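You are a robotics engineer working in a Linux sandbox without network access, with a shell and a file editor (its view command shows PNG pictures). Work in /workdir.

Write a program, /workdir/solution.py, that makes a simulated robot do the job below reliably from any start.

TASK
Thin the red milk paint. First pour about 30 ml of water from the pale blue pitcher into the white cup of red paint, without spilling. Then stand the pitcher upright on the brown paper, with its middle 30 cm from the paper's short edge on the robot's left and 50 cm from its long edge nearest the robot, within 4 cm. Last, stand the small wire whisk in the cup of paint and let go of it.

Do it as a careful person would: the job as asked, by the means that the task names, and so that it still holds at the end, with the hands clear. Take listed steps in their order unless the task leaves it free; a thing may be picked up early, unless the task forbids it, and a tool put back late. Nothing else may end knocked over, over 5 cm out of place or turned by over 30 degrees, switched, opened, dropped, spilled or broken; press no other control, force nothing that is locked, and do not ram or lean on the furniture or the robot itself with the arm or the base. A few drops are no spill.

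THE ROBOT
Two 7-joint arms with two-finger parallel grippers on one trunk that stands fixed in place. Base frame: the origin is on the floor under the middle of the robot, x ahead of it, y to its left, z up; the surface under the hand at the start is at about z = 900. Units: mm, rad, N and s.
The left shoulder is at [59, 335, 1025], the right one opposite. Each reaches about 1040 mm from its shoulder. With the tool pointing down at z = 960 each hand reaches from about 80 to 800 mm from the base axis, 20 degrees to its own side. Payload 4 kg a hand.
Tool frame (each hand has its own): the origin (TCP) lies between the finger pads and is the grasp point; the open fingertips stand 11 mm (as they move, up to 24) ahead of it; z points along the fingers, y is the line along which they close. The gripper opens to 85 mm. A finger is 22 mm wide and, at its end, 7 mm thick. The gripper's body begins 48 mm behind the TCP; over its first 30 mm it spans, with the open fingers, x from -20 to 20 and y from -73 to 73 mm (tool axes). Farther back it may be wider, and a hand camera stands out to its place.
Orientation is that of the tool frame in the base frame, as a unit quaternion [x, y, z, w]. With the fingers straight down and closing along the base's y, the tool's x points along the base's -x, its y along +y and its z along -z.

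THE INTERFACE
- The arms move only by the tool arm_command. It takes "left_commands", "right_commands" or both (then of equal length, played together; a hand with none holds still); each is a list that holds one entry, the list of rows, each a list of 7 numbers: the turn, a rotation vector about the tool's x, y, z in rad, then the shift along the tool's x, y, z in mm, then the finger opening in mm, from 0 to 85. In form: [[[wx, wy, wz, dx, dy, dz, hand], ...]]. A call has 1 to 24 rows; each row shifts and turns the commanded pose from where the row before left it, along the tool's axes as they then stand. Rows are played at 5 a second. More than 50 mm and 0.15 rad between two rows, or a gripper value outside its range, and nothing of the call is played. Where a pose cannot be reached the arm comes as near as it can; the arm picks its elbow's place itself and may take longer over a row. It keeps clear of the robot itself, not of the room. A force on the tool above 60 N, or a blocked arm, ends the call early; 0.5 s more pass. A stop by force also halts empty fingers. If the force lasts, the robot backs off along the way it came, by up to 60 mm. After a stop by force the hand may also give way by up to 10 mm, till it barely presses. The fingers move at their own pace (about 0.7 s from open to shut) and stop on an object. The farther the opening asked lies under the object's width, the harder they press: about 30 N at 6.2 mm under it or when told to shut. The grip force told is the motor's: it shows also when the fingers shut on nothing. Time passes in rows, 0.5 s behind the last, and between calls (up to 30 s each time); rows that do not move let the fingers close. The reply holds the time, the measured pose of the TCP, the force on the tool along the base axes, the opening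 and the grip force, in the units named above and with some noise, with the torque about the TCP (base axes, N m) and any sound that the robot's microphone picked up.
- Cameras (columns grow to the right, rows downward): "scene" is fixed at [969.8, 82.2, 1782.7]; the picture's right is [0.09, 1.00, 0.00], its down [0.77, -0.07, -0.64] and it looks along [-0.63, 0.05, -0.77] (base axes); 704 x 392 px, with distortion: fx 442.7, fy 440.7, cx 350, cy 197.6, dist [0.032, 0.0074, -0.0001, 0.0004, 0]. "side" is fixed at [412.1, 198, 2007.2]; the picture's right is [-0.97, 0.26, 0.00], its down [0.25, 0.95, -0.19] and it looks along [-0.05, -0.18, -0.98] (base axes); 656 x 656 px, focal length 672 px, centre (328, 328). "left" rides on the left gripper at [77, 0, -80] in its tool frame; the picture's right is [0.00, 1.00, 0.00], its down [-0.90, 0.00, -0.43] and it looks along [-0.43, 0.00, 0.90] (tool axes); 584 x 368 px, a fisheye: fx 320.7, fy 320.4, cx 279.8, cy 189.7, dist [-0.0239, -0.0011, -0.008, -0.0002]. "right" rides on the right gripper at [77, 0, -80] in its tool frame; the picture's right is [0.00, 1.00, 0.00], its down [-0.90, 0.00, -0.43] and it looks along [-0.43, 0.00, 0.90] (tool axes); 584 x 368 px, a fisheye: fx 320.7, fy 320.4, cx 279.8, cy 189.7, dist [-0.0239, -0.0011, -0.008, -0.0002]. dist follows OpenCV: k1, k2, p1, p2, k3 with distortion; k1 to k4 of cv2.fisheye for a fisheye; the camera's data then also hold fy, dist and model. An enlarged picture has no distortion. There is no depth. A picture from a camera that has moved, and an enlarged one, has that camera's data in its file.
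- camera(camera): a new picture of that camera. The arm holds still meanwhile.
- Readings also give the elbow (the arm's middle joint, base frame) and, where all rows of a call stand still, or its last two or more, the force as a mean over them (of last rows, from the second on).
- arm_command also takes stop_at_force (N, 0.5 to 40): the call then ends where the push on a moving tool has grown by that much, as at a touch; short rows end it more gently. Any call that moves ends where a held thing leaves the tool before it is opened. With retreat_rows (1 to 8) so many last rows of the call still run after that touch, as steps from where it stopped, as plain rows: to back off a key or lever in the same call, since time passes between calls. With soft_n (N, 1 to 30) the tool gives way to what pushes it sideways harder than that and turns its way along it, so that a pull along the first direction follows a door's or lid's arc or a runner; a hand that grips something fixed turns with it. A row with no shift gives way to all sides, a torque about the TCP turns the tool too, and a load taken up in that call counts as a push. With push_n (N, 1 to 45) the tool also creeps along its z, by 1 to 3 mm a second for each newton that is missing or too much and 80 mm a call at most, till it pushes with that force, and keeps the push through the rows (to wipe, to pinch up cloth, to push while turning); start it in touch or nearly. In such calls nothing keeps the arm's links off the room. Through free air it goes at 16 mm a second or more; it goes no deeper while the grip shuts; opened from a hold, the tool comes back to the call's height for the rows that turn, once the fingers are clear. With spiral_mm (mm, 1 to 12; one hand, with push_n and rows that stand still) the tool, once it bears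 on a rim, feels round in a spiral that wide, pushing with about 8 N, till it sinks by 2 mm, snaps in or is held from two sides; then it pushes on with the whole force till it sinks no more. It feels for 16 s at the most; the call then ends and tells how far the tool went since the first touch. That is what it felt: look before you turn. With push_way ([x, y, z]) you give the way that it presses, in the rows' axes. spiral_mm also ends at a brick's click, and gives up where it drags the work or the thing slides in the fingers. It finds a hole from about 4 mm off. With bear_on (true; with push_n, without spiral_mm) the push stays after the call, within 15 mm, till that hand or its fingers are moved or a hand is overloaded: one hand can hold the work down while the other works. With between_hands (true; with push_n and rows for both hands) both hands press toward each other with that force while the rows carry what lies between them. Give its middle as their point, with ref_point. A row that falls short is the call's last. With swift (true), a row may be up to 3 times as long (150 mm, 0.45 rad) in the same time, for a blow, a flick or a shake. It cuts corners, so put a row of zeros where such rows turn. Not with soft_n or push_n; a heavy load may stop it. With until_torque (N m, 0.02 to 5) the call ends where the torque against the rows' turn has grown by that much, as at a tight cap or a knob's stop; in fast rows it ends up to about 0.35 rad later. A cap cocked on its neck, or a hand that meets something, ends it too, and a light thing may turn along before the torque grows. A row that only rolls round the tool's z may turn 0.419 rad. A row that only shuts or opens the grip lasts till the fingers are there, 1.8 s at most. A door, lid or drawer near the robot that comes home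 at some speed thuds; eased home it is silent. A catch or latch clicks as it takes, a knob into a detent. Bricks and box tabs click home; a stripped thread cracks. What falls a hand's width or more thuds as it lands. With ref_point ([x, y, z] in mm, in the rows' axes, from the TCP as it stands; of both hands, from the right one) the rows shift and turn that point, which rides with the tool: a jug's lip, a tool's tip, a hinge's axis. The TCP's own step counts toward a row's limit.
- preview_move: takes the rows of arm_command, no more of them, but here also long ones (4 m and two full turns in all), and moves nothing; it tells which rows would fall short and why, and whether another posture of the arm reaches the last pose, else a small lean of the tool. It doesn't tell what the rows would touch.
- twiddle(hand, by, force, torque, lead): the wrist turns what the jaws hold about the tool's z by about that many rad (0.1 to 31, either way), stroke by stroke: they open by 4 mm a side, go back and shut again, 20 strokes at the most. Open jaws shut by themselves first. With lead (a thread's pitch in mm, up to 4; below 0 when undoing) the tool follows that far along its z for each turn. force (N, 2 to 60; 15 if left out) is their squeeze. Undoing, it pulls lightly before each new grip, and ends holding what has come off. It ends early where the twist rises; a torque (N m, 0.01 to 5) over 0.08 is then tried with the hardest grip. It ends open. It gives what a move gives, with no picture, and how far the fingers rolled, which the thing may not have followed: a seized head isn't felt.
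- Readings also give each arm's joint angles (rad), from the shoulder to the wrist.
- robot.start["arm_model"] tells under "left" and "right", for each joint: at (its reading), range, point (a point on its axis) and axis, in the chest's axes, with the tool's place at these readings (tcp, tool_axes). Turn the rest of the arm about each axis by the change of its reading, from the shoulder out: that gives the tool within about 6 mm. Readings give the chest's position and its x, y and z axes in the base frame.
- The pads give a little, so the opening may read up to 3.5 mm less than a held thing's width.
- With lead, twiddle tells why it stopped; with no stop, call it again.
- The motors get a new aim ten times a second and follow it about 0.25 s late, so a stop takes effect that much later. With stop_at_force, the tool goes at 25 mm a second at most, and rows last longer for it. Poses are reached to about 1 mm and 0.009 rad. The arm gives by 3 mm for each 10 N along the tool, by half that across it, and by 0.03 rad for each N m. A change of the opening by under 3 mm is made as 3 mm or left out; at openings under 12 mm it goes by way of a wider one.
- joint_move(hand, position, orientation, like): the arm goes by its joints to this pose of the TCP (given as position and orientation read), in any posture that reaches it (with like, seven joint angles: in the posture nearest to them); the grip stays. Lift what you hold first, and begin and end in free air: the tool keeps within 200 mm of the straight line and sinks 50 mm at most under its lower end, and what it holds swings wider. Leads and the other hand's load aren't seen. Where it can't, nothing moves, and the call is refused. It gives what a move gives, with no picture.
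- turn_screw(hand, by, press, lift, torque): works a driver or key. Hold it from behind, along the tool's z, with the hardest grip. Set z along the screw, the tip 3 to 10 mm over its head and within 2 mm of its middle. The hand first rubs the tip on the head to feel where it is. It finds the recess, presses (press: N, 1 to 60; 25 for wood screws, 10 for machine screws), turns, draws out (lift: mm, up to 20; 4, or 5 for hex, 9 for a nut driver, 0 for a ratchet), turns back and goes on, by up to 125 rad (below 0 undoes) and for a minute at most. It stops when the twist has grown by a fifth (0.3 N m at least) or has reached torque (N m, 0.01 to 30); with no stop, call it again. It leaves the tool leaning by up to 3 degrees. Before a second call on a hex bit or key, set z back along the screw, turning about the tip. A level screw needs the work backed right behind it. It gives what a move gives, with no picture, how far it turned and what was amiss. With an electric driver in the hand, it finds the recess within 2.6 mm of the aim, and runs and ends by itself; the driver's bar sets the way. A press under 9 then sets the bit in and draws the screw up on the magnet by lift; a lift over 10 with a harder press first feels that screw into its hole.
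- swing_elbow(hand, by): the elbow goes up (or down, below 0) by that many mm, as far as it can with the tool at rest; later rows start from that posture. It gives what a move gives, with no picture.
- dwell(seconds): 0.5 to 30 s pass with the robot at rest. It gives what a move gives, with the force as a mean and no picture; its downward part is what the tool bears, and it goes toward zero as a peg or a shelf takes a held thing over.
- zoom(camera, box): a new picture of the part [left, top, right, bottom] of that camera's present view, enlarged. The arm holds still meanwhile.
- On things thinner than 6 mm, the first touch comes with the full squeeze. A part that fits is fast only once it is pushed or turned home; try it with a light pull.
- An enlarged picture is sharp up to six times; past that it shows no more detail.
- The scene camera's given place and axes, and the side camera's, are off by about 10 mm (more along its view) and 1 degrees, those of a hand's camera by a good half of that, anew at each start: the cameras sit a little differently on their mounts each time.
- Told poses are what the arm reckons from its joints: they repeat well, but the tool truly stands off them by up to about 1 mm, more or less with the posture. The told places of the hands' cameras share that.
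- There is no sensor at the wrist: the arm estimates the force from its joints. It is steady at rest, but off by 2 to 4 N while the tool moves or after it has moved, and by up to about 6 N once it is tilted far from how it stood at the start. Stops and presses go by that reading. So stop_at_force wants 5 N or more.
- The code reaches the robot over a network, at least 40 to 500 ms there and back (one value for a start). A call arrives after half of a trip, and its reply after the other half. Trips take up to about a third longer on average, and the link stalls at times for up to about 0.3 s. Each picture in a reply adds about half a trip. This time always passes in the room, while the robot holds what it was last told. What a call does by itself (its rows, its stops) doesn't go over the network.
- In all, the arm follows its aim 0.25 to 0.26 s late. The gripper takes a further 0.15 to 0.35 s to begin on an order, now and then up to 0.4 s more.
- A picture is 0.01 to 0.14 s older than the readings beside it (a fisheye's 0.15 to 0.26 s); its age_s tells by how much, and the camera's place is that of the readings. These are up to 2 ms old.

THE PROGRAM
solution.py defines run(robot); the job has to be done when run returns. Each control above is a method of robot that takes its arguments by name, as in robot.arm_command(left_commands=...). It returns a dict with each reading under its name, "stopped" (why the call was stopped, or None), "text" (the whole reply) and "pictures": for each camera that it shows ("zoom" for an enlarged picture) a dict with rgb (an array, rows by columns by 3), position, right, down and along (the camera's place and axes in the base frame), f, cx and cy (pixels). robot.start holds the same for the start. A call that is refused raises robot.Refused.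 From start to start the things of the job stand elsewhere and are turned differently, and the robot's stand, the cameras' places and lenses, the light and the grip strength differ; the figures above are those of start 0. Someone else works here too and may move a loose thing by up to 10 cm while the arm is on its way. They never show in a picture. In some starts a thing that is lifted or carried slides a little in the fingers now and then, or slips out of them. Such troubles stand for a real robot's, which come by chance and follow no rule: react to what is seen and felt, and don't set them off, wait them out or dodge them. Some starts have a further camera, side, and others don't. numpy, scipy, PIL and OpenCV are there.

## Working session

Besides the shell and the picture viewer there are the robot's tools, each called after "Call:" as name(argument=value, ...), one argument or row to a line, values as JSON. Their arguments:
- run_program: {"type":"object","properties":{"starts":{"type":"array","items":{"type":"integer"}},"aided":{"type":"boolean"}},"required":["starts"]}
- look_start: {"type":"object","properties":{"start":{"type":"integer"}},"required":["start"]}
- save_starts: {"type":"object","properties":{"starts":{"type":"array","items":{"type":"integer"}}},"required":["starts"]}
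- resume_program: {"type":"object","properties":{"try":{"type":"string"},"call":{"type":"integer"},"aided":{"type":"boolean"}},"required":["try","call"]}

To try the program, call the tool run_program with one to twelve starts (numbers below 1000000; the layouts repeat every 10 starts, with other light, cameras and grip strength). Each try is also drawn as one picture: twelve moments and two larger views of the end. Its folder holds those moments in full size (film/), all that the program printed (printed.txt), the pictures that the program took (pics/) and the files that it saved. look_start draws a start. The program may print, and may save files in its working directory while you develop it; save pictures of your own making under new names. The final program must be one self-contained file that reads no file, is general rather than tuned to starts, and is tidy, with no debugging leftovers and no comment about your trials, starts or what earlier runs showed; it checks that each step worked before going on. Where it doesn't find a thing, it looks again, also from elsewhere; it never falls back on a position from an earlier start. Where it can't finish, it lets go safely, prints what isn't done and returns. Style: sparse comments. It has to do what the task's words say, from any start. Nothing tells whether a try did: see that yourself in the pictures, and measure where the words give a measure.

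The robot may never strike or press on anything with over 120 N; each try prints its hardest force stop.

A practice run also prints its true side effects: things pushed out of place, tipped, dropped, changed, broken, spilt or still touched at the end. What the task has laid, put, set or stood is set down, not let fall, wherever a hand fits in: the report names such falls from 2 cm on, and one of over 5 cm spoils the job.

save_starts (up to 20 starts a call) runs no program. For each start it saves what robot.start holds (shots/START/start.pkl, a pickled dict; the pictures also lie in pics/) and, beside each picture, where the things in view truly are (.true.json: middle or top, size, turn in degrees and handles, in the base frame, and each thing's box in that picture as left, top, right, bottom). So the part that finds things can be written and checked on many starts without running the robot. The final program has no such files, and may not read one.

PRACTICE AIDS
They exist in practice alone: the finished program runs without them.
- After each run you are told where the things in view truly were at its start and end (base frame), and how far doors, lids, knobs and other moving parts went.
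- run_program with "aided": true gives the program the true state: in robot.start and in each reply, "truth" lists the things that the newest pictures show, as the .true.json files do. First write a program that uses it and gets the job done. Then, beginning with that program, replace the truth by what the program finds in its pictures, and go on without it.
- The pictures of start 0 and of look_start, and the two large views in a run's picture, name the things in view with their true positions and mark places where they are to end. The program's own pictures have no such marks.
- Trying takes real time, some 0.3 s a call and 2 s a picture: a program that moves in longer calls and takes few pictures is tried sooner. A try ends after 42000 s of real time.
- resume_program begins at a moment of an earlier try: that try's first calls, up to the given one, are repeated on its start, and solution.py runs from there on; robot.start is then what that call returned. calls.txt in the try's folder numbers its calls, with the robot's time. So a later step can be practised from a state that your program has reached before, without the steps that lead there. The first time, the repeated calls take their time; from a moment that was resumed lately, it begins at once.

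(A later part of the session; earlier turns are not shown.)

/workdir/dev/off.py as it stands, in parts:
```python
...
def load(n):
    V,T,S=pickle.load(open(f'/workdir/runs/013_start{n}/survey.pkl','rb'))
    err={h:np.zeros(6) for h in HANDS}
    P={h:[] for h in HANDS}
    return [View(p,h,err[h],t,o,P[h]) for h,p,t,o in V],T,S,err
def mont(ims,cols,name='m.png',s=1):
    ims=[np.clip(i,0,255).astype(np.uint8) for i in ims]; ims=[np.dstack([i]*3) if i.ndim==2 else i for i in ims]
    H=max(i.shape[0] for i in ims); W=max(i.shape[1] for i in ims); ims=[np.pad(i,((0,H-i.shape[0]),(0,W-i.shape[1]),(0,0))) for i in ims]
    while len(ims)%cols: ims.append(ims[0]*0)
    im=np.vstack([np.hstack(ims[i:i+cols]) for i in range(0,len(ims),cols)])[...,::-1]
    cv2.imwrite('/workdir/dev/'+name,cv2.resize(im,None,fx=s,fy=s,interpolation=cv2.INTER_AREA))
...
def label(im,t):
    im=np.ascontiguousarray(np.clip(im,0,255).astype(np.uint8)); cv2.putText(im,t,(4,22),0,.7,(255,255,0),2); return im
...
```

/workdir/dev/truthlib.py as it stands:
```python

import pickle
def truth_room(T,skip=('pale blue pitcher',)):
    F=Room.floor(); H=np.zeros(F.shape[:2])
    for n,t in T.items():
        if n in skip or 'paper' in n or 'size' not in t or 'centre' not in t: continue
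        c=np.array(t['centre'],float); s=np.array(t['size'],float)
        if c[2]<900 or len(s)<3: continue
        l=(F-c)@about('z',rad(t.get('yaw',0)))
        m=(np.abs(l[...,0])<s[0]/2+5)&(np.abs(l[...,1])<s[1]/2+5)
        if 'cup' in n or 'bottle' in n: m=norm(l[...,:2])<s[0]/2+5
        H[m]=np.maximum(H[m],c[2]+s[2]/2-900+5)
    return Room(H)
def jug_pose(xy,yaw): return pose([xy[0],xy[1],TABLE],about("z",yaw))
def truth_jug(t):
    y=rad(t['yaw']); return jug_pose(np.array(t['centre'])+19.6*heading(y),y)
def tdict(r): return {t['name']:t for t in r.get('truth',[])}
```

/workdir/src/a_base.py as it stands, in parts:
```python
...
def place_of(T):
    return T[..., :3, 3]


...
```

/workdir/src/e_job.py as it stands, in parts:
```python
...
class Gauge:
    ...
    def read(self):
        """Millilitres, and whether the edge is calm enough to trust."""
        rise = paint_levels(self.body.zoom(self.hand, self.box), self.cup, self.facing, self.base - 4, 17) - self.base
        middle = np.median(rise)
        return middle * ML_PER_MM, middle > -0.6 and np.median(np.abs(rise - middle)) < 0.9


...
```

```bash
cd /workdir; grep -v "gauge\|Fz" runs/030_start114/out.txt | cut -c1-200
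```

```text
 43.2 survey 9 pitcher err [-0.9 -2.7  0. ] yaw 0.5 tilt 0.0/0 cup err [ 1.1 -0.7] tilt 0 whisk err [ 1.1 -0.4] tilt 4 [662. 121. 900.]
 43.2 holds 161 [-100] [0.4]
 68.2 travel right {'index': 53.0, 'bearing': -100, 'ease': 1.0, 'cost': 0.74}
 69.4 confirm cup err [ 1.7 -1.1] tilt 0 
 71.3 confirm cup err [ 1.1 -0.5] tilt 0 
 83.4 press -100 16 [ 5.9 -1.9 15.6] -4.3
 99.2 travel left {'index': 5.0, 'yaw': 173, 'ease': 0.92, 'cost': 0.25}
102.3 confirm pitcher err [-0.3  0.   0. ] yaw -0.2 tilt 0.0/0 share 0.90
103.7 confirm pitcher err [-0.1  0.2  0. ] yaw -0.5 tilt 0.0/0 share 0.86
111.7 grip err [-0.1 -0.2  1.6] yaw 1.0 tilt 1.3/1 sh [78 79 79 78 80 74] turn [ 0.3 -0.6 -1.5] mm 3.1 open 58.8 z 18
113.5 way pitcher {'yaw': 172, 'swing': 0.21, 'ease': 0.89, 'cost': 0.06} open 58.8
117.1 grip err [0.  0.  1.6] yaw 1.0 tilt 0.9/1 sh [82 81 81 82 81 73] turn [ 0.2  0.1 -1.8] mm 7.2 open 58.8 z 44
121.2 grip err [0.9 0.7 2.2] yaw 0.3 tilt 28.4/29 sh [85 85 85 86 85 77] turn [ 0.1  0.2 -3.8] mm 12.3 open 58.8 z 57
125.0 grip err [0.5 0.5 1.9] yaw 0.6 tilt 16.1/16 sh [85 84 85 85 84 77] turn [ 0.1 -0.  -3.9] mm 12.2 open 58.8 z 39
128.2 grip err [0.  0.  1.7] yaw 0.5 tilt 0.1/1 sh [86 86 86 86 86 77] turn [ 0.1  0.1 -4. ] mm 11.9 open 58.8 z 34
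131.1 grip err [-0.6 -0.1  1.3] yaw 0.6 tilt 0.3/1 sh [85 85 85 85 85 77] turn [ 0.1  0.  -4. ] mm 12.1 open 58.8 z 32
131.1 carried dq [-0.83 -0.03 -0.37  0.06 -0.58 -0.3   0.84]
135.8 STOP arm_command stopped in row 8 (left hand): the force on the tool changed by as much as was as
138.9 set down dz 1.3
141.2 confirm pitcher err [-0.   0.5  0. ] yaw -0.1 tilt 0.0/0 share 0.89
Trying again: the pitcher slid in the fingers.
143.1 holds 170 [-100] [0.66]
157.5 travel left {'index': 6.0, 'yaw': -178, 'ease': 1.0, 'cost': 0.18}
159.8 confirm pitcher err [-0.2 -0.9  0. ] yaw -0.2 tilt 0.0/0 share 0.88
161.3 confirm pitcher err [ 0.  -0.1  0. ] yaw -0.2 tilt 0.0/0 share 0.84
169.8 grip err [-0.1 -1.2  2.4] yaw 1.1 tilt 1.4/1 sh [81 80 81 85 80 83] turn [-0.3 -1.2 -1.2] mm 3.2 open 59.5 z 24
171.6 way pitcher {'yaw': -178, 'swing': 0.21, 'ease': 1.0, 'cost': 0.05} open 59.5
175.2 grip err [-0.2 -2.1  2.3] yaw 1.7 tilt 7.4/6 sh [85 85 85 85 84 86] turn [ 0.6 -8.3 -3.3] mm 17.3 open 60.8 z 6
179.4 grip err [-0.5 -1.4  1.9] yaw 1.5 tilt 3.6/3 sh [86 86 86 86 86 86] turn [ 0.9 -8.  -3.4] mm 17.9 open 60.5 z 33
182.6 grip err [ 0.1 -1.5  2.5] yaw 1.2 tilt 1.3/2 sh [86 86 85 86 85 86] turn [-0.3 -8.5 -3.6] mm 16.9 open 60.5 z 32
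185.2 grip err [-0.7 -1.   2.4] yaw 1.3 tilt 1.4/3 sh [86 86 86 86 86 86] turn [ 0.9 -7.8 -3.4] mm 18.0 open 60.5 z 33
185.2 carried dq [-0.74  0.17 -0.43 -0.36 -0.68 -0.66  1.02]
189.6 STOP arm_command stopped in row 7 (left hand): the force on the tool changed by as much as was as
193.2 set down dz 2.6
195.5 confirm pitcher err [-0.4 -0.5  0. ] yaw 0.5 tilt 0.0/0 share 0.89
Trying again: the pitcher slid in the fingers.
197.4 holds 175 [-100] [0.71]
213.7 travel left {'index': 5.0, 'yaw': 175, 'ease': 0.81, 'cost': 0.07}
216.0 confirm pitcher err [-0.5  0.2  0. ] yaw 0.4 tilt 0.0/0 share 0.90
217.4 confirm pitcher err [-0.9  0.2  0. ] yaw 0.3 tilt 0.0/0 share 0.87
226.0 grip err [-0.   0.1  1.8] yaw 0.1 tilt 0.5/0 sh [78 75 75 74 74 76] turn [ 0.1  0.2 -0.7] mm 2.2 open 58.8 z 24
227.9 way pitcher {'yaw': 176, 'swing': 0.0, 'ease': 0.82, 'cost': 0.04} open 58.8
231.9 grip err [-0.3 -0.2  1.7] yaw 0.7 tilt 0.3/1 sh [79 77 77 76 76 74] turn [ 0.3 -0.3 -0.8] mm 1.5 open 58.8 z 32
235.6 grip err [0.3 0.6 1. ] yaw 0.1 tilt 28.2/28 sh [77 77 77 77 78 75] turn [ 0.1 -0.1 -0.5] mm 1.8 open 58.8 z 59
238.8 grip err [ 0.7 -0.2  1. ] yaw 0.6 tilt 38.2/38 sh [77 77 77 78 78 72] turn [ 0.3 -0.2 -0.6] mm 1.7 open 58.8 z 77
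238.8 carried dq [-0.    0.01 -0.02 -0.    0.01 -0.01 -0.  ]
241.3 base [40.2 40.1 42.7 42.5 42.5 42.5 42.5 42.6 42.7 42.8 43.1]
304.4 way pitcher {'swing': 0.0, 'ease': 1.0, 'cost': 0.19} open 58.5
308.8 grip err [-0.3  0.8  1.6] yaw 0.0 tilt 20.8/21 sh [81 80 80 81 82 76] turn [-0.  -0.  -6.8] mm 10.0 open 57.5 z 74
312.3 STOP arm_command stopped in row 8 (left hand): the held thing left the tool; the commanded pose i
324.4 searching pitcher share 0.76
344.5 search pitcher err [-1.2 -1.2  0. ] yaw 0.3 tilt 0.0/0
Trying again: the pitcher is not in the hand.
356.6 travel left {'index': 2.0, 'ease': 1.0, 'cost': 0.27}
359.9 confirm pitcher err [ 0.6 -1.1  0. ] yaw 1.1 tilt 0.0/0 share 0.90
361.3 confirm pitcher err [ 0.1 -1.1  0. ] yaw 1.1 tilt 0.0/0 share 0.86
370.2 grip err [ 0.1 -0.8  2.8] yaw -0.3 tilt 1.3/1 sh [81 83 81 84 82 71] turn [-0.9  0.2  1.5] mm 2.2 open 59.2 z 24
372.2 way pitcher {'swing': 0.0, 'ease': 1.0, 'cost': 0.07} open 59.2
374.8 grip err [-0.4 -0.9  2.3] yaw 0.3 tilt 0.4/0 sh [81 82 82 86 80 72] turn [-1.   0.1  1.4] mm 2.4 open 59.2 z 32
377.4 grip err [ 0.4 -0.8  3. ] yaw 0.2 tilt 0.4/1 sh [82 82 81 84 82 71] turn [-1.   0.   1.5] mm 3.0 open 59.2 z 34
380.8 grip err [ 0.2 -0.8  2.7] yaw 0.2 tilt 0.1/1 sh [81 81 81 84 82 69] turn [-1.   0.1  1.4] mm 2.4 open 59.2 z 34
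380.8 carried dq [-0.01 -0.   -0.02 -0.01  0.01  0.01 -0.  ]
385.6 STOP arm_command stopped in row 7 (left hand): the force on the tool changed by as much as was as
389.4 set down dz 1.2
391.7 confirm pitcher err [ 0.  -1.6  0. ] yaw 0.5 tilt 0.0/0 share 0.90
400.8 travel left {'index': 0.0, 'handle': 15, 'roll': 25, 'ease': 0.31, 'cost': 0.11}
403.6 confirm whisk err [2.4 0.6] tilt 4 share 0.93
405.1 confirm whisk err [2.  0.7] tilt 4 share 0.94
408.4 STOP arm_command stopped in row 11 (left hand): the force on the tool changed by as much as was a
418.5 searching whisk share 0.94
431.5 search whisk err [1.1 1.7] tilt 4
Trying again: the whisk is not in the hand.
439.5 travel left {'index': 0.0, 'handle': 15, 'roll': 25, 'ease': 0.31, 'cost': 0.11}
442.4 confirm whisk err [2.6 0.7] tilt 4 share 0.93
443.9 confirm whisk err [1.9 0.7] tilt 4 share 0.94
447.1 STOP arm_command stopped in row 11 (left hand): the force on the tool changed by as much as was a
457.3 searching whisk share 0.94
470.0 search whisk err [1.5 2.1] tilt 4
Trying again: the whisk is not in the hand.
477.9 travel left {'index': 0.0, 'handle': 15, 'roll': 25, 'ease': 0.31, 'cost': 0.11}
480.9 confirm whisk err [2.5 0.3] tilt 4 share 0.93
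482.4 confirm whisk err [2.1 0.8] tilt 4 share 0.94
485.6 STOP arm_command stopped in row 11 (left hand): the force on the tool changed by as much as was a
495.7 searching whisk share 0.94
508.8 search whisk err [1.6 1.5] tilt 4
Trying again: the whisk is not in the hand.
516.9 travel left {'index': 0.0, 'handle': 15, 'roll': 25, 'ease': 0.32, 'cost': 0.11}
519.8 confirm whisk err [2.4 0.5] tilt 4 share 0.93
521.4 confirm whisk err [2.1 0.5] tilt 4 share 0.94
524.4 STOP arm_command stopped in row 10 (left hand): the force on the tool changed by as much as was a
534.5 searching whisk share 0.94
547.9 search whisk err [2. 2.] tilt 4
Trying again: the whisk is not in the hand.
556.0 travel left {'index': 0.0, 'handle': 15, 'roll': 25, 'ease': 0.31, 'cost': 0.11}
559.0 confirm whisk err [2.7 0.6] tilt 4 share 0.93
560.7 confirm whisk err [2.2 0.5] tilt 4 share 0.94
563.9 STOP arm_command stopped in row 11 (left hand): the force on the tool changed by as much as was a
574.1 searching whisk share 0.94
587.1 search whisk err [1.9 1.9] tilt 4
Trying again: the whisk is not in the hand.
595.3 travel left {'index': 0.0, 'handle': 15, 'roll': 25, 'ease': 0.31, 'cost': 0.11}
598.2 confirm whisk err [2.3 0.7] tilt 4 share 0.93
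599.7 confirm whisk err [2.4 0.9] tilt 4 share 0.94
602.9 STOP arm_command stopped in row 11 (left hand): the force on the tool changed by as much as was a
613.1 searching whisk share 0.94
625.9 search whisk err [1.8 2. ] tilt 4
Trying again: the whisk is not in the hand.
634.2 travel left {'index': 0.0, 'handle': 15, 'roll': 25, 'ease': 0.31, 'cost': 0.11}
636.9 confirm whisk err [2.4 0.8] tilt 4 share 0.93
639.2 confirm whisk err [2.  0.4] tilt 4 share 0.94
642.4 STOP arm_command stopped in row 11 (left hand): the force on the tool changed by as much as was a
653.4 searching whisk share 0.94
666.6 search whisk err [1.4 1.4] tilt 4
Trying again: the whisk is not in the hand.
674.9 travel left {'index': 0.0, 'handle': 15, 'roll': 25, 'ease': 0.29, 'cost': 0.11}
677.7 confirm whisk err [2.3 0.9] tilt 4 share 0.93
679.4 confirm whisk err [2.3 0.6] tilt 4 share 0.94
682.5 STOP arm_command stopped in row 11 (left hand): the force on the tool changed by as much as was a
692.7 searching whisk share 0.94
705.9 search whisk err [1.6 2.1] tilt 4
Stopped: the whisk is not in the hand. Not done: stand the whisk in the cup.
720.1 end real 48.9 min
```

```bash
cd /workdir; cat dev/lm.py; python -W ignore dev/lm.py 030_start114 3 1 "402<t<420 and tag=='confirm' or 418<t<428" 1; python - <<'E'
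exec(open('/workdir/dev/off.py').read())
np.set_printoptions(linewidth=200,suppress=True,precision=2)
for r in ['030_start114','030_start115','030_start116','030_start117','030_start118','030_start119','030_start111','030_start112']:
    L=pickle.load(open('/workdir/runs/%s/log.pkl'%r,'rb'))
    e=[e for e in L if e['tag']=='confirm' and 'whisk' in e['at']][-1]
    print(r,e['time'],place_of(e['tools']['left']),e['tools']['left'][:3,2],place_of(e['at']['whisk']),e['truth']['mini whisk'])
E
```

```text
exec(open('/workdir/dev/off.py').read())
ims=[]
for run in sys.argv[1].split(','):
  for i,e in enumerate(rec(run)):
    tag,t,cam=e['tag'],e['time'],e['camera']
    if eval(sys.argv[4]):
        v=e['v']; im=label(v.rgb,'%d %s %.0f'%(i,tag,t))
        if e['held']=='pitcher' and len(sys.argv)>5: draw(im,v,e['tools']['left']@inv(e['grip']),JUG)
        s=min(584/im.shape[1],368/im.shape[0]); ims.append(cv2.resize(im,None,fx=s,fy=s,interpolation=cv2.INTER_AREA))
mont(ims,int(sys.argv[2]),s=float(sys.argv[3])); print(len(ims))
3
030_start114 679.4 [258.7   7.3 974.3] [ 0.08 -0.01 -1.  ] [282.13   5.57 908.48] {'name': 'mini whisk', 'centre': [316.0, 1.0, 912.0], 'size': [173.0, 33.0, 32.0], 'yaw': -6.0, 'tilt': 4, 'foot_top_z': [889.0, 934.0]}
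030_start115 288.9 [256.3 -41.4 973.9] [ 0.08 -0.01 -1.  ] [279.76 -44.31 908.3 ] {'name': 'mini whisk', 'centre': [316.0, -49.0, 912.0], 'size': [173.0, 33.0, 32.0], 'yaw': -6.0, 'tilt': 4, 'foot_top_z': [889.0, 934.0]}
030_start116 201.6 [259.3 -43.9 974.4] [ 0.08 -0.01 -1.  ] [282.41 -46.73 908.69] {'name': 'mini whisk', 'centre': [316.0, -49.0, 912.0], 'size': [173.0, 33.0, 32.0], 'yaw': -6.0, 'tilt': 4, 'foot_top_z': [889.0, 934.0]}
030_start117 357.5 [305.9   7.4 973.8] [ 0.08 -0.01 -1.  ] [329.62   5.05 908.29] {'name': 'mini whisk', 'centre': [366.0, 1.0, 912.0], 'size': [173.0, 33.0, 32.0], 'yaw': -6.0, 'tilt': 4, 'foot_top_z': [889.0, 934.0]}
030_start118 277.7 [255.7   7.8 973.6] [ 0.08 -0.02 -1.  ] [279.68   4.86 908.14] {'name': 'mini whisk', 'centre': [316.0, 1.0, 912.0], 'size': [173.0, 33.0, 32.0], 'yaw': -6.0, 'tilt': 4, 'foot_top_z': [889.0, 934.0]}
030_start119 225.0 [254.3 -93.1 973.3] [ 0.07 -0.01 -1.  ] [277.12 -95.57 907.81] {'name': 'mini whisk', 'centre': [316.0, -99.0, 912.0], 'size': [173.0, 33.0, 32.0], 'yaw': -6.0, 'tilt': 4, 'foot_top_z': [889.0, 934.0]}
030_start111 223.1 [257.8   7.7 973.8] [ 0.08 -0.01 -1.  ] [280.34   5.02 908.17] {'name': 'mini whisk', 'centre': [316.0, 1.0, 912.0], 'size': [173.0, 33.0, 32.0], 'yaw': -6.0, 'tilt': 4, 'foot_top_z': [889.0, 934.0]}
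030_start112 251.1 [255.9 -92.  973.6] [ 0.08 -0.01 -1.  ] [278.59 -94.58 908.21] {'name': 'mini whisk', 'centre': [316.0, -99.0, 912.0], 'size': [173.0, 33.0, 32.0], 'yaw': -6.0, 'tilt': 4, 'foot_top_z': [889.0, 934.0]}
```

View /workdir/dev/m.png

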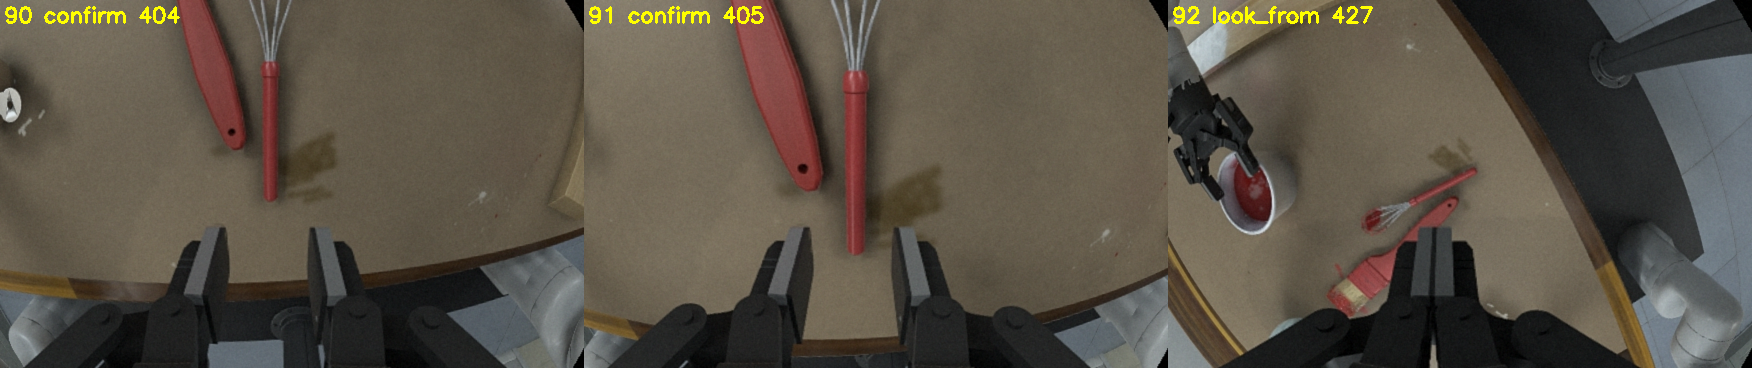

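```bash
cd /workdir; ls runs | tr '\n' ' '; echo; for d in runs/02[4-8]*; do echo $d $(grep -c gauge $d/out.txt 2>/dev/null) $(tail -2 $d/out.txt 2>/dev/null | tr '\n' ' ' | cut -c1-120); done; ls runs/030_start115/film; python -c "
import cv2;print(cv2.imread('runs/030_start115/film/'+sorted(__import__('os').listdir('runs/030_start115/film'))[0]).shape)"
```

```text
002_start5 003_start0 004_start0 005_start0 006_start5 007_start5 008_start5 009_start5 010_start8 011_start8 012_start4 012_start8 013_start20 013_start21 013_start22 013_start23 013_start24 013_start25 013_start26 013_start27 013_start28 013_start29 014_start4 015_start4 016_start4 017_start4 018_start4 019_start4 020_start4 021_start4 023_start24 023_start4 023_start44 023_start94 024_start14 024_start24 025_start14 025_start24 025_start4 026_start14 026_start24 026_start34 026_start4 026_start44 026_start54 026_start74 026_start84 026_start94 027_start14 027_start24 027_start34 027_start4 027_start44 027_start74 027_start84 028_start0 028_start2 028_start8 029_start100 029_start101 029_start102 029_start103 029_start104 029_start105 029_start106 029_start107 029_start108 029_start109 029_start54 030_start110 030_start111 030_start112 030_start113 030_start114 030_start115 030_start116 030_start117 030_start118 030_start119 
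runs/024_start14 0 away 68.5 cup [497.0, -143.0, 938.0] 0 153.0 F [-0.5 -1. 1.9] 85.1 jug 0 whisk [530.0, -145.0, 1112.0] 39 real minutes
runs/024_start24 0 before 40.5:550,-183,949/13/141 real minutes 3.172987389564514
runs/025_start14 0 away 65.1 cup [498.0, -145.0, 938.0] 0 154.0 F [ 0.9 -0.5 1.9] 85.1 jug 0 whisk [469.0, -147.0, 1115.0] 61 real minutes
runs/025_start24 0 away 56.4 cup [496.0, -145.0, 938.0] 0 159.0 F [-0.5 2. 0. ] 22.1 jug 0 whisk [516.0, -161.0, 1117.0] 48 real minutes
runs/025_start4 0 [ 471. -145. 1022.] real minutes 0.8059189637502034
runs/026_start14 0 away 80.0 cup [498.0, -145.0, 938.0] 0 154.0 F [ 0.3 -2. 0.6] 85.1 jug 0 whisk [476.0, -135.0, 959.0] 60 real minutes
runs/026_start24 0 away 67.7 cup [498.0, -142.0, 938.0] 0 157.0 F [ 0.1 1.8 -1. ] 21.3 jug 0 whisk [513.0, -160.0, 959.0] 50 real minutes
runs/026_start34 0 away 111.0 cup [498.0, -144.0, 938.0] 0 153.0 F [1.3 0.2 0. ] 85.0 jug 33 whisk [316.0, 1.0, 912.0] 4 real minutes 53.85
runs/026_start4 0 waited 37.8 cup [498.0, -156.0, 938.0] 0 149.0 F [ 0.5 -0.7 -3. ] 85.2 jug 0 whisk [474.0, -154.0, 959.0] 42 real minute
runs/026_start44 0 away 88.1 cup [498.0, -146.0, 938.0] 0 -170.0 F [-1.4 6.3 3.5] 85.2 jug 33 whisk [316.0, 1.0, 912.0] 4 real minutes 20
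runs/026_start54 0 away 106.9 cup [494.0, -143.0, 938.0] 0 154.0 F [ 2.9 4. -1.9] 85.1 jug 0 whisk [315.0, 0.0, 912.0] 4 real minutes 22.
runs/026_start74 0 away 85.5 cup [501.0, -145.0, 938.0] 0 165.0 F [-1. -0.5 -0.2] 21.5 jug 35 whisk [317.0, 1.0, 912.0] 4 real minutes 19.
runs/026_start84 0 away 120.3 cup [499.0, -139.0, 938.0] 0 159.0 F [-3. -0.7 -1.5] 18.9 jug 35 whisk [316.0, 1.0, 912.0] 4 real minutes 22
runs/026_start94 0 away 123.2 cup [499.0, -146.0, 938.0] 0 151.0 F [-0.5 1.8 1.5] 21.2 jug 34 whisk [316.0, 1.0, 912.0] 4 real minutes 22
runs/027_start14 0 end 167.2 cup [498.0, -144.0, 938.0] 0 154.0 F [ 0.6 -1.1 0.4] 85.1 jug 0 whisk [524.0, -149.0, 961.0] 43 real minutes
runs/027_start24 0 end 92.9 cup [503.0, -147.0, 938.0] 0 141.0 F [ 0.8 1.6 -1.4] 85.3 jug 0 whisk [316.0, 1.0, 912.0] 4 real minutes 4.045
runs/027_start34 0 end 85.7 cup [499.0, -147.0, 938.0] 0 154.0 F [1.5 1.1 0.4] 85.0 jug 0 whisk [523.0, -150.0, 960.0] 38 real minutes 3.85
runs/027_start4 0 end 73.0 cup [500.0, -146.0, 938.0] 0 154.0 F [ 0.3 1.5 -2.5] 85.2 jug 0 whisk [526.0, -153.0, 961.0] 40 real minutes 3
runs/027_start44 0 end 78.7 cup [502.0, -139.0, 938.0] 0 162.0 F [-2.3 6.9 3.2] 85.2 jug 0 whisk [316.0, 1.0, 912.0] 4 real minutes 4.692
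runs/027_start74 0 end 132.0 cup [523.0, -139.0, 938.0] 0 135.0 F [-1.1 -0.5 -2.2] 85.3 jug 0 whisk [317.0, 1.0, 912.0] 4 real minutes 7.85
runs/027_start84 0 end 91.4 cup [499.0, -144.0, 938.0] 0 154.0 F [-1.3 0.5 -0.2] 85.2 jug 0 whisk [524.0, -149.0, 961.0] 43 real minutes 3
runs/028_start0 1 Done, with about 30 ml poured. 316.9 end real 17.9 min
runs/028_start2 1 Done, with about 30 ml poured. 206.7 end real 7.7 min
runs/028_start8 1 Done, with about 30 ml poured. 350.7 end real 14.8 min
00_0s.png
01_29s.png
02_46s.png
03_83s.png
04_100s.png
05_136s.png
06_153s.png
07_180s.png
08_213s.png
09_254s.png
10_284s.png
11_338s.png
(400, 640, 3)
```

View /workdir/runs/030_start115/film.png

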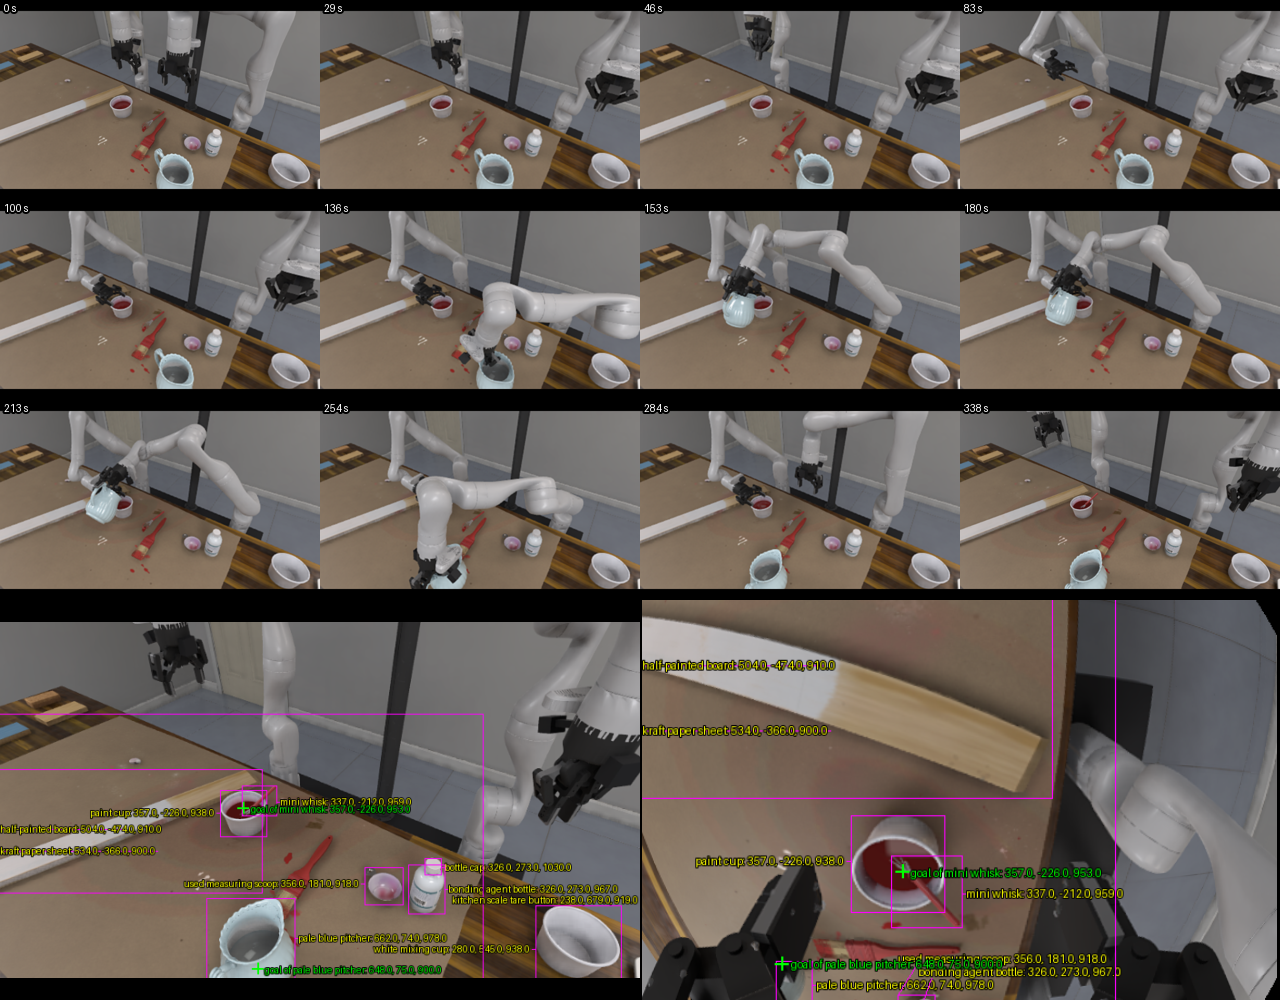

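```bash
cd /workdir; cat > dev/t31.py <<'E'
exec(open('/workdir/dev/off.py').read())
ims=[]
sel=eval(sys.argv[3]) if len(sys.argv)>3 else range(1,12)
for n in sys.argv[1].split(','):
    fs=sorted(glob.glob('/workdir/runs/%s/film/*.png'%n)); F=[cv2.GaussianBlur(cv2.imread(f)[...,::-1].astype(np.float32),(0,0),1.5) for f in fs]
    for k in sel:
        f,im=fs[k],F[k]
        d=np.log(im+5)-np.log(F[0]+5); d=d[...,0]-d[...,1]; d-=np.median(d); ims.append(label(np.dstack([128+2500*d]*3),n[-3:]+' '+f[-8:-4]))
mont(ims,int(sys.argv[4]) if len(sys.argv)>4 else len(sel),s=float(sys.argv[2]))
E
python dev/t31.py 030_start115,030_start118,030_start119 .5 "range(3,9)"
```

```text
(no output)
```

View /workdir/dev/m.png

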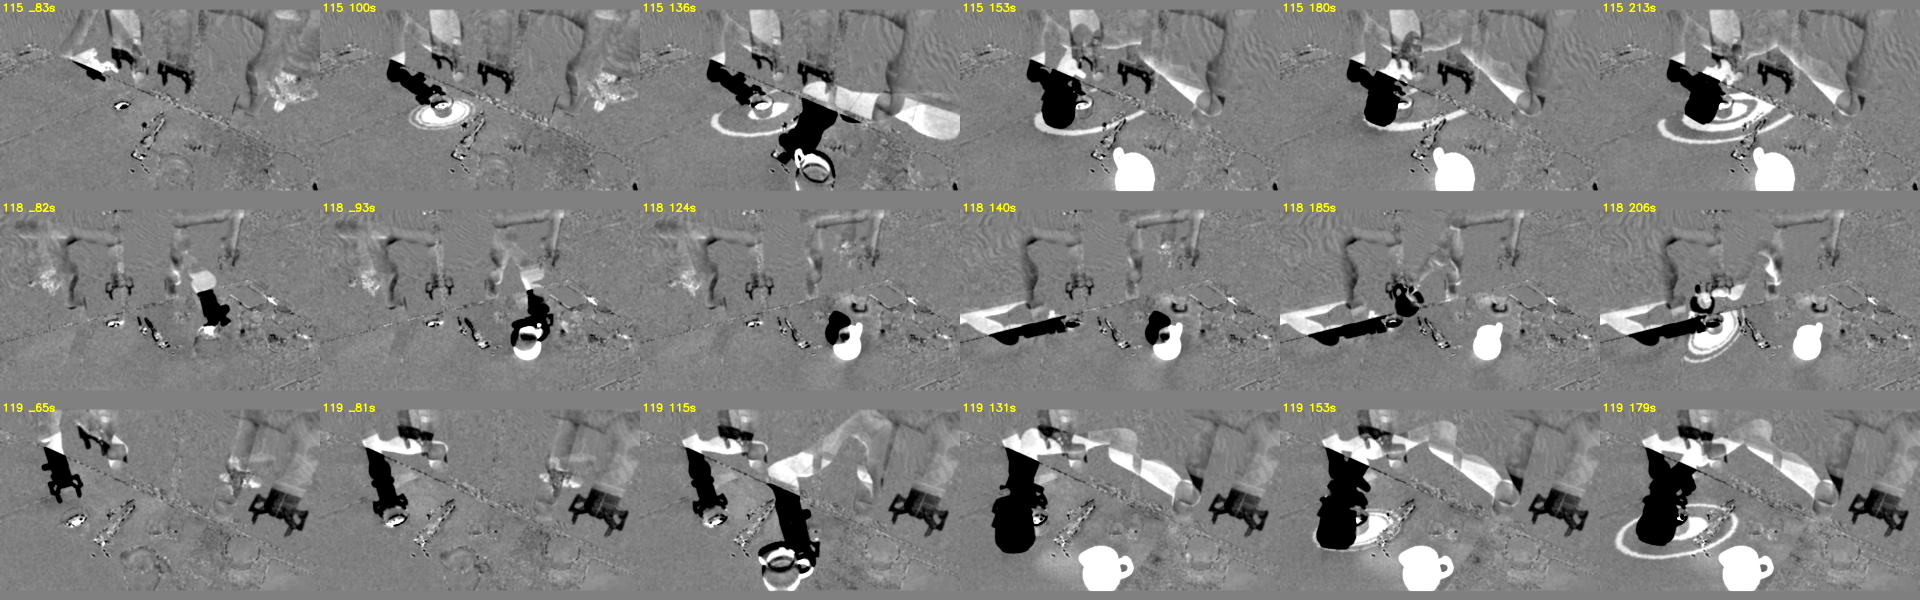

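```bash
cd /workdir; for s in 111 112 114 116 117 118 119; do echo "== $s"; awk '/gauge/{printf "%s:%s/%s%s(%s) ", int($1),int($4+.5),$6,($7=="False"?"!":""),$NF-r; r=$NF; next} /press|Fz .* z /{if($2=="Fz") printf "F%s@%s ",$3,$5; else printf "press@%s\n",$1}' runs/030_start$s/out.txt; echo; ls runs/030_start$s/film | sed 's/.*_//;s/s.png//' | tr '\n' ' '; echo; done
```

```text
== 111
F-0.6@989.8 F1.3@988.3 F2.2@987.5 F7.1@986.9 F10.8@986.2 F17.4@985.4 press@89.9
136:39/0.0(254) 137:40/0.0(3) 138:41/0.0(2) 139:41/0.0(3) 140:42/0.0(2) 142:43/0.0(3) 143:44/0.0(16) 144:44/-0.7(29) 145:45/-0.7(27) 146:46/-0.7(27) 147:47/-0.7(29) 148:48/-0.7(32) 149:49/-0.7(27) 150:49/-0.7(26) 151:51/-0.7(26) 152:51/0.0(29) 153:52/-0.7(27) 153:53/-0.7(29) 155:54/-0.7(32) 156:54/-0.7(28) 157:55/-0.7(29) 158:56/-0.7(29) 159:56/-0.7(28) 160:57/-0.7(29) 161:58/-0.7(28) 161:59/-0.7(29) 162:60/-0.7(31) 164:61/-0.7(29) 164:61/-0.7(28) 165:62/-0.7(29) 166:63/-9.7!(48) 169:63/-5.5!(79) 172:64/-1.4(83) 175:65/9.7(89) 179:67/26.9(99) 
0 27 41 76 87 122 137 160 179 219 244 277 
== 112
F0.1@990.2 F-0.6@988.3 F-0.4@987.2 F4.6@986.3 F9.0@986.2 F12.8@985.9 F18.6@985.7 press@96.8
145:39/0.0(234) 146:39/0.0(2) 147:40/0.0(3) 149:41/0.0(3) 150:42/0.0(2) 152:43/0.0(11) 153:43/0.0(28) 154:45/0.7(36) 156:45/0.0(38) 157:46/0.0(38) 158:47/0.0(38) 160:48/0.0(40) 161:48/0.0(38) 162:49/0.0(32) 164:50/0.0(38) 165:51/0.0(35) 166:52/-8.3!(64) 170:52/-1.4(37) 171:52/-0.7(39) 172:53/-0.7(44) 174:54/-1.4(33) 175:55/-0.7(40) 176:55/-1.4(41) 178:56/-1.4(34) 179:57/-1.4(40) 180:58/-1.4(40) 182:59/-1.4(35) 183:59/-1.4(40) 184:60/-1.4(27) 186:61/-1.4(39) 187:62/-1.4(38) 188:63/-11.7!(42) 191:63/-0.7(151) 193:63/-4.8!(36) 196:63/-3.5(81) 197:64/-0.7(40) 199:65/5.5(63) 202:65/15.9(88) 206:66/29.7(109) 
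0 28 50 74 90 121 145 170 200 225 265 305 
== 114
F-0.5@990.2 F-0.5@989.2 F1.6@988.1 F3.5@987.2 F6.9@986.8 F12.5@986.3 F19.2@985.5 press@83.4
F19.2@986.3 F18.6@985.5 242:39/0.0(697) 243:40/-0.7(2) 244:41/-0.7(3) 245:41/0.7(3) 246:42/0.0(3) 248:43/0.0(2) 249:44/-0.7(3) 250:44/-0.7(2) 251:45/0.0(3) 252:46/0.0(3) 253:47/0.0(10) 254:47/0.0(12) 255:49/0.0(17) 256:49/0.7(27) 257:50/0.7(26) 259:51/0.0(24) 260:52/0.0(25) 261:53/-0.7(27) 262:54/0.0(21) 263:54/0.0(24) 264:55/0.0(24) 265:56/-0.7(23) 266:57/-0.7(21) 267:57/0.0(24) 268:58/0.0(22) 270:59/0.0(24) 271:60/-5.5!(30) 274:60/0.7(29) 275:61/0.7(27) 276:61/0.0(37) 277:62/-0.7(25) 278:63/0.0(25) 279:64/0.0(27) 280:65/0.0(29) 281:65/-0.7(27) 282:66/-0.7(27) 283:67/-0.7(28) 284:68/-0.7(29) 286:68/0.0(24) 287:70/-4.1!(29) 289:70/3.5(78) 293:71/14.5(91) 297:72/31.7(110) 
0 28 68 107 136 175 239 297 378 478 595 720 
== 116
F-0.1@990.1 F-0.3@988.4 F2.3@987.1 F5.1@986.3 F8.2@986.1 F14.6@985.5 F18.0@985.2 F21.3@985.1 press@74.5
112:39/0.7(199) 113:40/0.0(2) 114:41/0.0(2) 115:42/1.4(3) 116:43/0.7(2) 117:43/1.4(2) 118:44/0.0(2) 119:45/0.0(3) 120:45/0.7(6) 121:46/0.7(14) 122:47/0.0(24) 122:48/0.0(23) 123:49/0.0(26) 124:50/0.0(23) 125:50/0.0(26) 126:51/-0.7(25) 127:52/0.0(26) 128:53/-0.7(24) 129:53/-0.7(26) 130:54/0.0(25) 131:55/-0.7(27) 132:56/0.0(26) 133:56/0.0(26) 134:57/-0.7(27) 135:58/0.7(27) 136:59/-0.7(31) 137:60/0.0(26) 138:61/-0.7(28) 139:62/0.7(37) 140:62/-9.7!(35) 142:62/-0.7(26) 143:63/-9.0!(30) 146:63/-0.7(53) 147:64/0.0(17) 148:65/-0.7(28) 149:66/0.0(29) 150:67/-6.2!(25) 152:67/-2.8(72) 153:67/-1.4(27) 154:68/0.7(27) 155:69/5.5(27) F18.2@985.6 158:69/19.3(73) 161:70/31.7(81) 
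0 19 33 61 82 94 116 130 153 183 209 239 
== 117
F0.5@990.2 F0.9@988.8 F1.0@987.2 F7.6@986.1 F11.6@986.0 F17.4@985.9 press@171.7
221:39/0.0(509) 223:40/0.0(3) 224:40/0.0(4) 226:41/0.0(3) 227:42/0.0(3) 229:43/0.0(3) 230:44/0.0(3) 232:44/0.7(12) 233:45/0.7(22) 235:46/0.0(36) 236:47/0.0(24) 238:47/0.0(31) 239:49/0.0(31) 241:49/0.0(42) 242:50/0.7(37) 244:51/0.7(28) 245:51/0.7(31) 247:53/0.7(33) 248:53/0.7(36) 250:54/0.7(32) 251:55/0.7(37) 253:56/0.0(36) 254:57/0.0(36) 256:57/0.0(36) 257:58/-0.7(33) 259:59/0.7(36) 260:60/0.0(27) 262:60/0.0(29) 263:61/0.0(26) 265:62/1.4(36) 266:63/0.7(38) 268:64/0.7(38) 269:64/-11.0!(35) 272:64/0.0(91) 274:65/-6.2!(40) 277:65/0.0(80) 279:66/-5.5!(23) 282:66/0.0(92) 283:67/0.7(43) 285:68/5.5(46) 288:67/15.9(90) 292:69/32.4(105) 
0 29 52 100 123 154 172 213 249 292 352 407 
== 118
F-0.2@989.9 F0.4@988.0 F2.3@987.3 F5.9@987.1 F8.9@986.6 F13.3@986.3 F16.5@986.2 F22.6@985.9 press@146.5
F19.1@986.4 192:39/0.0(526) 193:40/0.0(2) 194:40/0.7(3) 195:41/0.0(3) 196:42/0.0(3) 197:43/0.0(2) 198:44/0.0(9) 199:45/0.7(26) 200:45/0.7(29) 201:46/0.0(38) 202:47/0.0(27) 203:48/-0.7(27) 204:48/-1.4(39) 205:49/-1.4(30) 206:50/-1.4(28) 207:51/-1.4(28) 208:52/-1.4(28) 209:52/-1.4(29) 210:53/-1.4(28) 211:54/-0.7(27) 212:55/-1.4(29) 213:55/-1.4(27) 214:56/-1.4(28) 215:57/-1.4(28) 216:58/-1.4(28) 217:58/-1.4(29) 218:59/-1.4(28) 219:60/-1.4(28) 220:61/-1.4(29) 221:62/-1.4(29) 222:63/-1.4(28) 223:63/-1.4(28) 224:64/-2.1(28) 225:65/2.1!(46) 228:65/-9.7!(153) 231:66/-2.1(174) 234:67/27.6!(177) 
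0 19 33 82 93 124 140 185 206 242 273 314 
== 119
F0.3@989.3 F0.2@988.0 F0.4@987.1 F3.9@986.8 F8.7@986.3 F12.5@986.1 F16.5@986.0 F21.6@985.8 press@82.0
F18.5@986.5 130:39/0.0(198) 132:39/0.0(3) 133:40/0.0(2) 134:41/0.0(4) 135:42/0.0(2) 136:43/0.0(2) 137:44/0.7(2) 138:44/0.7(2) 139:45/1.4(2) 140:46/1.4(2) 142:46/1.4(3) 143:48/0.7(9) 144:48/1.4(24) 145:49/0.7(24) 146:50/-9.0!(25) 148:50/-0.7(35) 149:51/-0.7(18) 150:52/0.0(26) 151:52/-0.7(27) 152:53/0.0(27) 153:54/0.0(27) 154:55/0.0(29) 155:56/0.0(27) 156:56/0.0(27) 157:57/0.0(26) 158:58/0.0(29) 159:59/0.0(28) 160:60/0.0(32) 162:60/0.0(47) 163:61/0.0(27) 164:62/0.0(27) 165:63/0.0(28) 166:64/0.0(26) 167:64/0.0(27) 168:65/0.0(31) 169:66/0.0(29) 170:67/0.0(32) 171:67/0.0(25) 172:68/0.0(25) 173:69/-4.8!(26) 176:69/-2.8(75) 177:70/-1.4(27) 178:70/3.5(28) 181:70/15.9(77) 184:72/30.4(85) 
0 19 34 65 81 115 131 153 179 209 233 273 
```

```bash
cd /workdir; tail -75 runs/026_start34/solution.py | cut -c1-260; ls runs/026_start34
```

```text
    if kind=='press':
        b.shift(hand,(place_of(b.tool(hand))[2]-place_of(H)[2]+PRESS_UP)*UP,1.); watch(b,'eased',6)
    else:
        o0=b.opening(hand)
        for o in RELEASE: b.set_fingers(hand,o0+o); watch(b,'open +%d'%o,5)
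    b.follow(hand,[shifted(H,40*UP)],step=4); watch(b,'lifted',3)
    b.follow(hand,[shifted(H,60*UP+70*heading(az))],step=15); cupstate(b,'away')
PRESS_UP=3
LOG=[]; WLEAN=0; TAPER=6; RELEASE=[14,20]
DRY=False;VARIANTS={(np.float64(1086.3), np.float64(-295.9), np.float64(2033.0)): {'test': 'whisk', 'kind': None}, (np.float64(934.3), np.float64(211.7), np.float64(1826.0)): {'test': 'whisk'}, (np.float64(868.6), np.float64(-269.3), np.float64(1726.1)): {'tes

import time
def wall_points(cup,az):
    z=np.arange(14,66,.2); a=az[:,None]+rad(np.linspace(-4,4,7))
    return np.r_[cup[:2],TABLE]+heading(a)[:,:,None]*(43+z*.11)[:,None]+z[:,None]*UP,z
def edges(v,cup,az):
    P,z=wall_points(cup,az); px=v.project(P); rgb=v.sample(v.rgb,px).mean(1)+4
    f=ndimage.gaussian_filter1d(np.log(rgb[...,1]/rgb[...,0]),3,axis=1,order=1)
    return z[f.argmax(1)],f.max(1)
def pour_test(b,T,room,cup,V):
    hand='left'; arm=b.arms[hand]; J=truth_jug(T['pale blue pitcher']); full=room.changed(place_of(J),115,160); room=truth_room(T)
    g=jug_grip(-1,rad(-25)); yaw=rad(160); G=J@g; pre,high=high_of(arm,G,80); up=shifted(J,CARRY_HEIGHT*UP)
    q,_=arm.postures(G[None],b.joints(hand),24); qh,e0=track(arm,q,np.concatenate([blend(G,pre,2),blend(pre,high,2)])[:,None].repeat(len(q),1),room,False)
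    at=lambda t: shifted(pouring(cup,yaw,rad(t)),V['fwd']*heading(yaw)+V['high']*UP+8*heading(yaw-np.pi/2))
    path=np.concatenate([up[None],jug_route(up[None],at(30.)[None],np.array([0.]),np.array([100.]))[:,0],at(np.linspace(30,85,6)[1:])])
    _,e1=track(arm,q,(path@g)[:,None].repeat(len(q),1),room,opening=60); e=np.minimum(e0,e1); k=best(np.where(e>0,e,-99),8); print('ease',e[k])
    travel(b,hand,qh[-1][k],-e[k],full); b.follow(hand,[pre]); b.follow(hand,[G],step=12); f0=b.force(hand); b.set_fingers(hand,72); b.set_fingers(hand,0); print('opening',b.opening(hand))
    b.follow(hand,[up@g],step=8); print('lifted',b.opening(hand),b.wait(1)['left_mean force'],f0)
    cup=np.array(cupstate(b,'cup')['truth'] and tdict(b.now).get('paint cup',{'centre':cup})['centre'],float)
    H=hold(b,cup,rad(V['az']),V['kind'],rad(V['pitch']),room,V['force'])
    v=b.look('right'); az=rad(V['az']+180+np.arange(-45,46,10.)+(0 if V['kind']=='press' else -25)); P,_=wall_points(cup,az); box=[int(x) for x in v.box_round(P.reshape(-1,3),25)]
    def level(tag):
        r=cupstate(b,tag,box=box); return edges(b.view('right',r['pictures']['zoom']),cup,az)[0]
    print(b.follow(hand,np.concatenate([path[1:13],at(np.linspace(30,45,6)[1:])])@g,step=25,turn=.06,ease=True)); z0=level('base'); print(z0); cupstate(b,'45'); t=45.; wet=False
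    while t<(47 if DRY else 85):
        t1=t+(V['step'] if wet else 1.); b.follow(hand,[at(t1)@g],turn=.03,start=at(t)@g); t=t1
        d=level('tilt %.1f'%t)-z0; rise=np.median(d); print('    rise %.2f'%rise,np.round(d,1),b.opening(hand),b.force(hand)); c=tdict(b.now).get('paint cup',{})
        wet|=rise>.25
        if wet: cupstate(b,'wide')
        if rise>3.6 or c.get('tilt',0)>4 or time.time()-T0>4500: break
    b.follow(hand,at(np.linspace(t,t-14,5)[1:])@g,turn=.06,start=at(t)@g); print('    rise',np.median(level('back')-z0))
    if c.get('tilt',0)>4: return
    for s in(1,3): b.wait(s); print('    rise',np.median(level('back')-z0))
    b.follow(hand,at(np.linspace(t-14,30,5)[1:])@g,turn=.06); cupstate(b,'30')
    unhold(b,H,V['kind'],rad(V['az']))
def whisk_test(b,T,room,cup,V):
    g,waz,roll=pick_whisk(b,T,room,cup,rad(np.arange(0,360,20.)),hold_pose(cup,rad(V['az']),V['kind'] or 'press',rad(V['pitch'])))
    if V['kind']: H=hold(b,cup,rad(V['az']),V['kind'],rad(V['pitch']),room,V['force'])
    else: H=hold_pose(cup,rad(250),'press',rad(10)); H=shifted(H,60*UP+130*heading(rad(250))); q,_=b.arms['right'].postures(H[None],b.joints('right'),12); travel(b,'right',q,-ease_of(b.arms['right'],q,room),room)
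    cup=np.array(cupstate(b,'cup')['truth'] and tdict(b.now)['paint cup']['centre'],float)
    W=whisk_in_cup(cup,waz,roll)@g; assert not b.follow('left',[shifted(W,110*UP)],step=25); cupstate(b,'over'); b.follow('left',[shifted(W,55*UP)],step=12); cupstate(b,'near'); print(np.round(place_of(shifted(W,55*UP)@inv(g))))
    v=b.view('scene',robot_start['pictures']['scene']); b.zoom('scene',v.box_round(cup[None]+40*UP,70))
    if DRY:
        b.follow('left',[shifted(W,150*UP)])
    else:
        for dz in(35,18,0):
            b.follow('left',[shifted(W,dz*UP)],step=6); cupstate(b,'down %d'%dz); print(b.force('left'))
            if tdict(b.now)['paint cup']['tilt']>6: return
        b.set_fingers('left',25); cupstate(b,'released'); b.follow('left',[W@pose([0,0,-50])],step=12); cupstate(b,'left away'); b.wait(3); cupstate(b,'waited'); b.zoom('scene',v.box_round(cup[None]+40*UP,70))
    if V['kind']: unhold(b,H,V['kind'],rad(V['az']))
def run(robot):
    global T0,robot_start,RELEASE
    T0=time.time(); robot_start=robot.start
    V=dict(test='pour',kind='press',az=250,pitch=8,force=15,step=1.,fwd=12,high=8,release=[3.5,12]); V.update(VARIANTS[tuple(robot.start['pictures']['scene']['position'])]); print(V); RELEASE=V['release']
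    b=Body(robot); T=tdict(robot.start); T.update(tdict(b.call('camera',camera='side' if 'side' in robot.start['pictures'] else 'scene')))
    room=truth_room(T,()); cup=np.array(T['paint cup']['centre'],float)
    try: (pour_test if V['test']=='pour' else whisk_test)(b,T,room,cup,V)
    finally: pickle.dump(LOG,open('log.pkl','wb')); print('real minutes',(time.time()-T0)/60)

import sys as _sys
_run=run
def run(robot):
    out=_sys.stdout; _sys.stdout=open('out.txt','w',buffering=1)
    try: _run(robot)
    finally: _sys.stdout=out
calls.txt
film
film.png
log.pkl
out.txt
pics
printed.txt
solution.py
```

```bash
cd /workdir; python dev/t31.py 030_start111,030_start112,030_start114,030_start116,030_start117,030_start118,030_start119,030_start115 .5 "range(6,12)"
```

```text
(no output)
```

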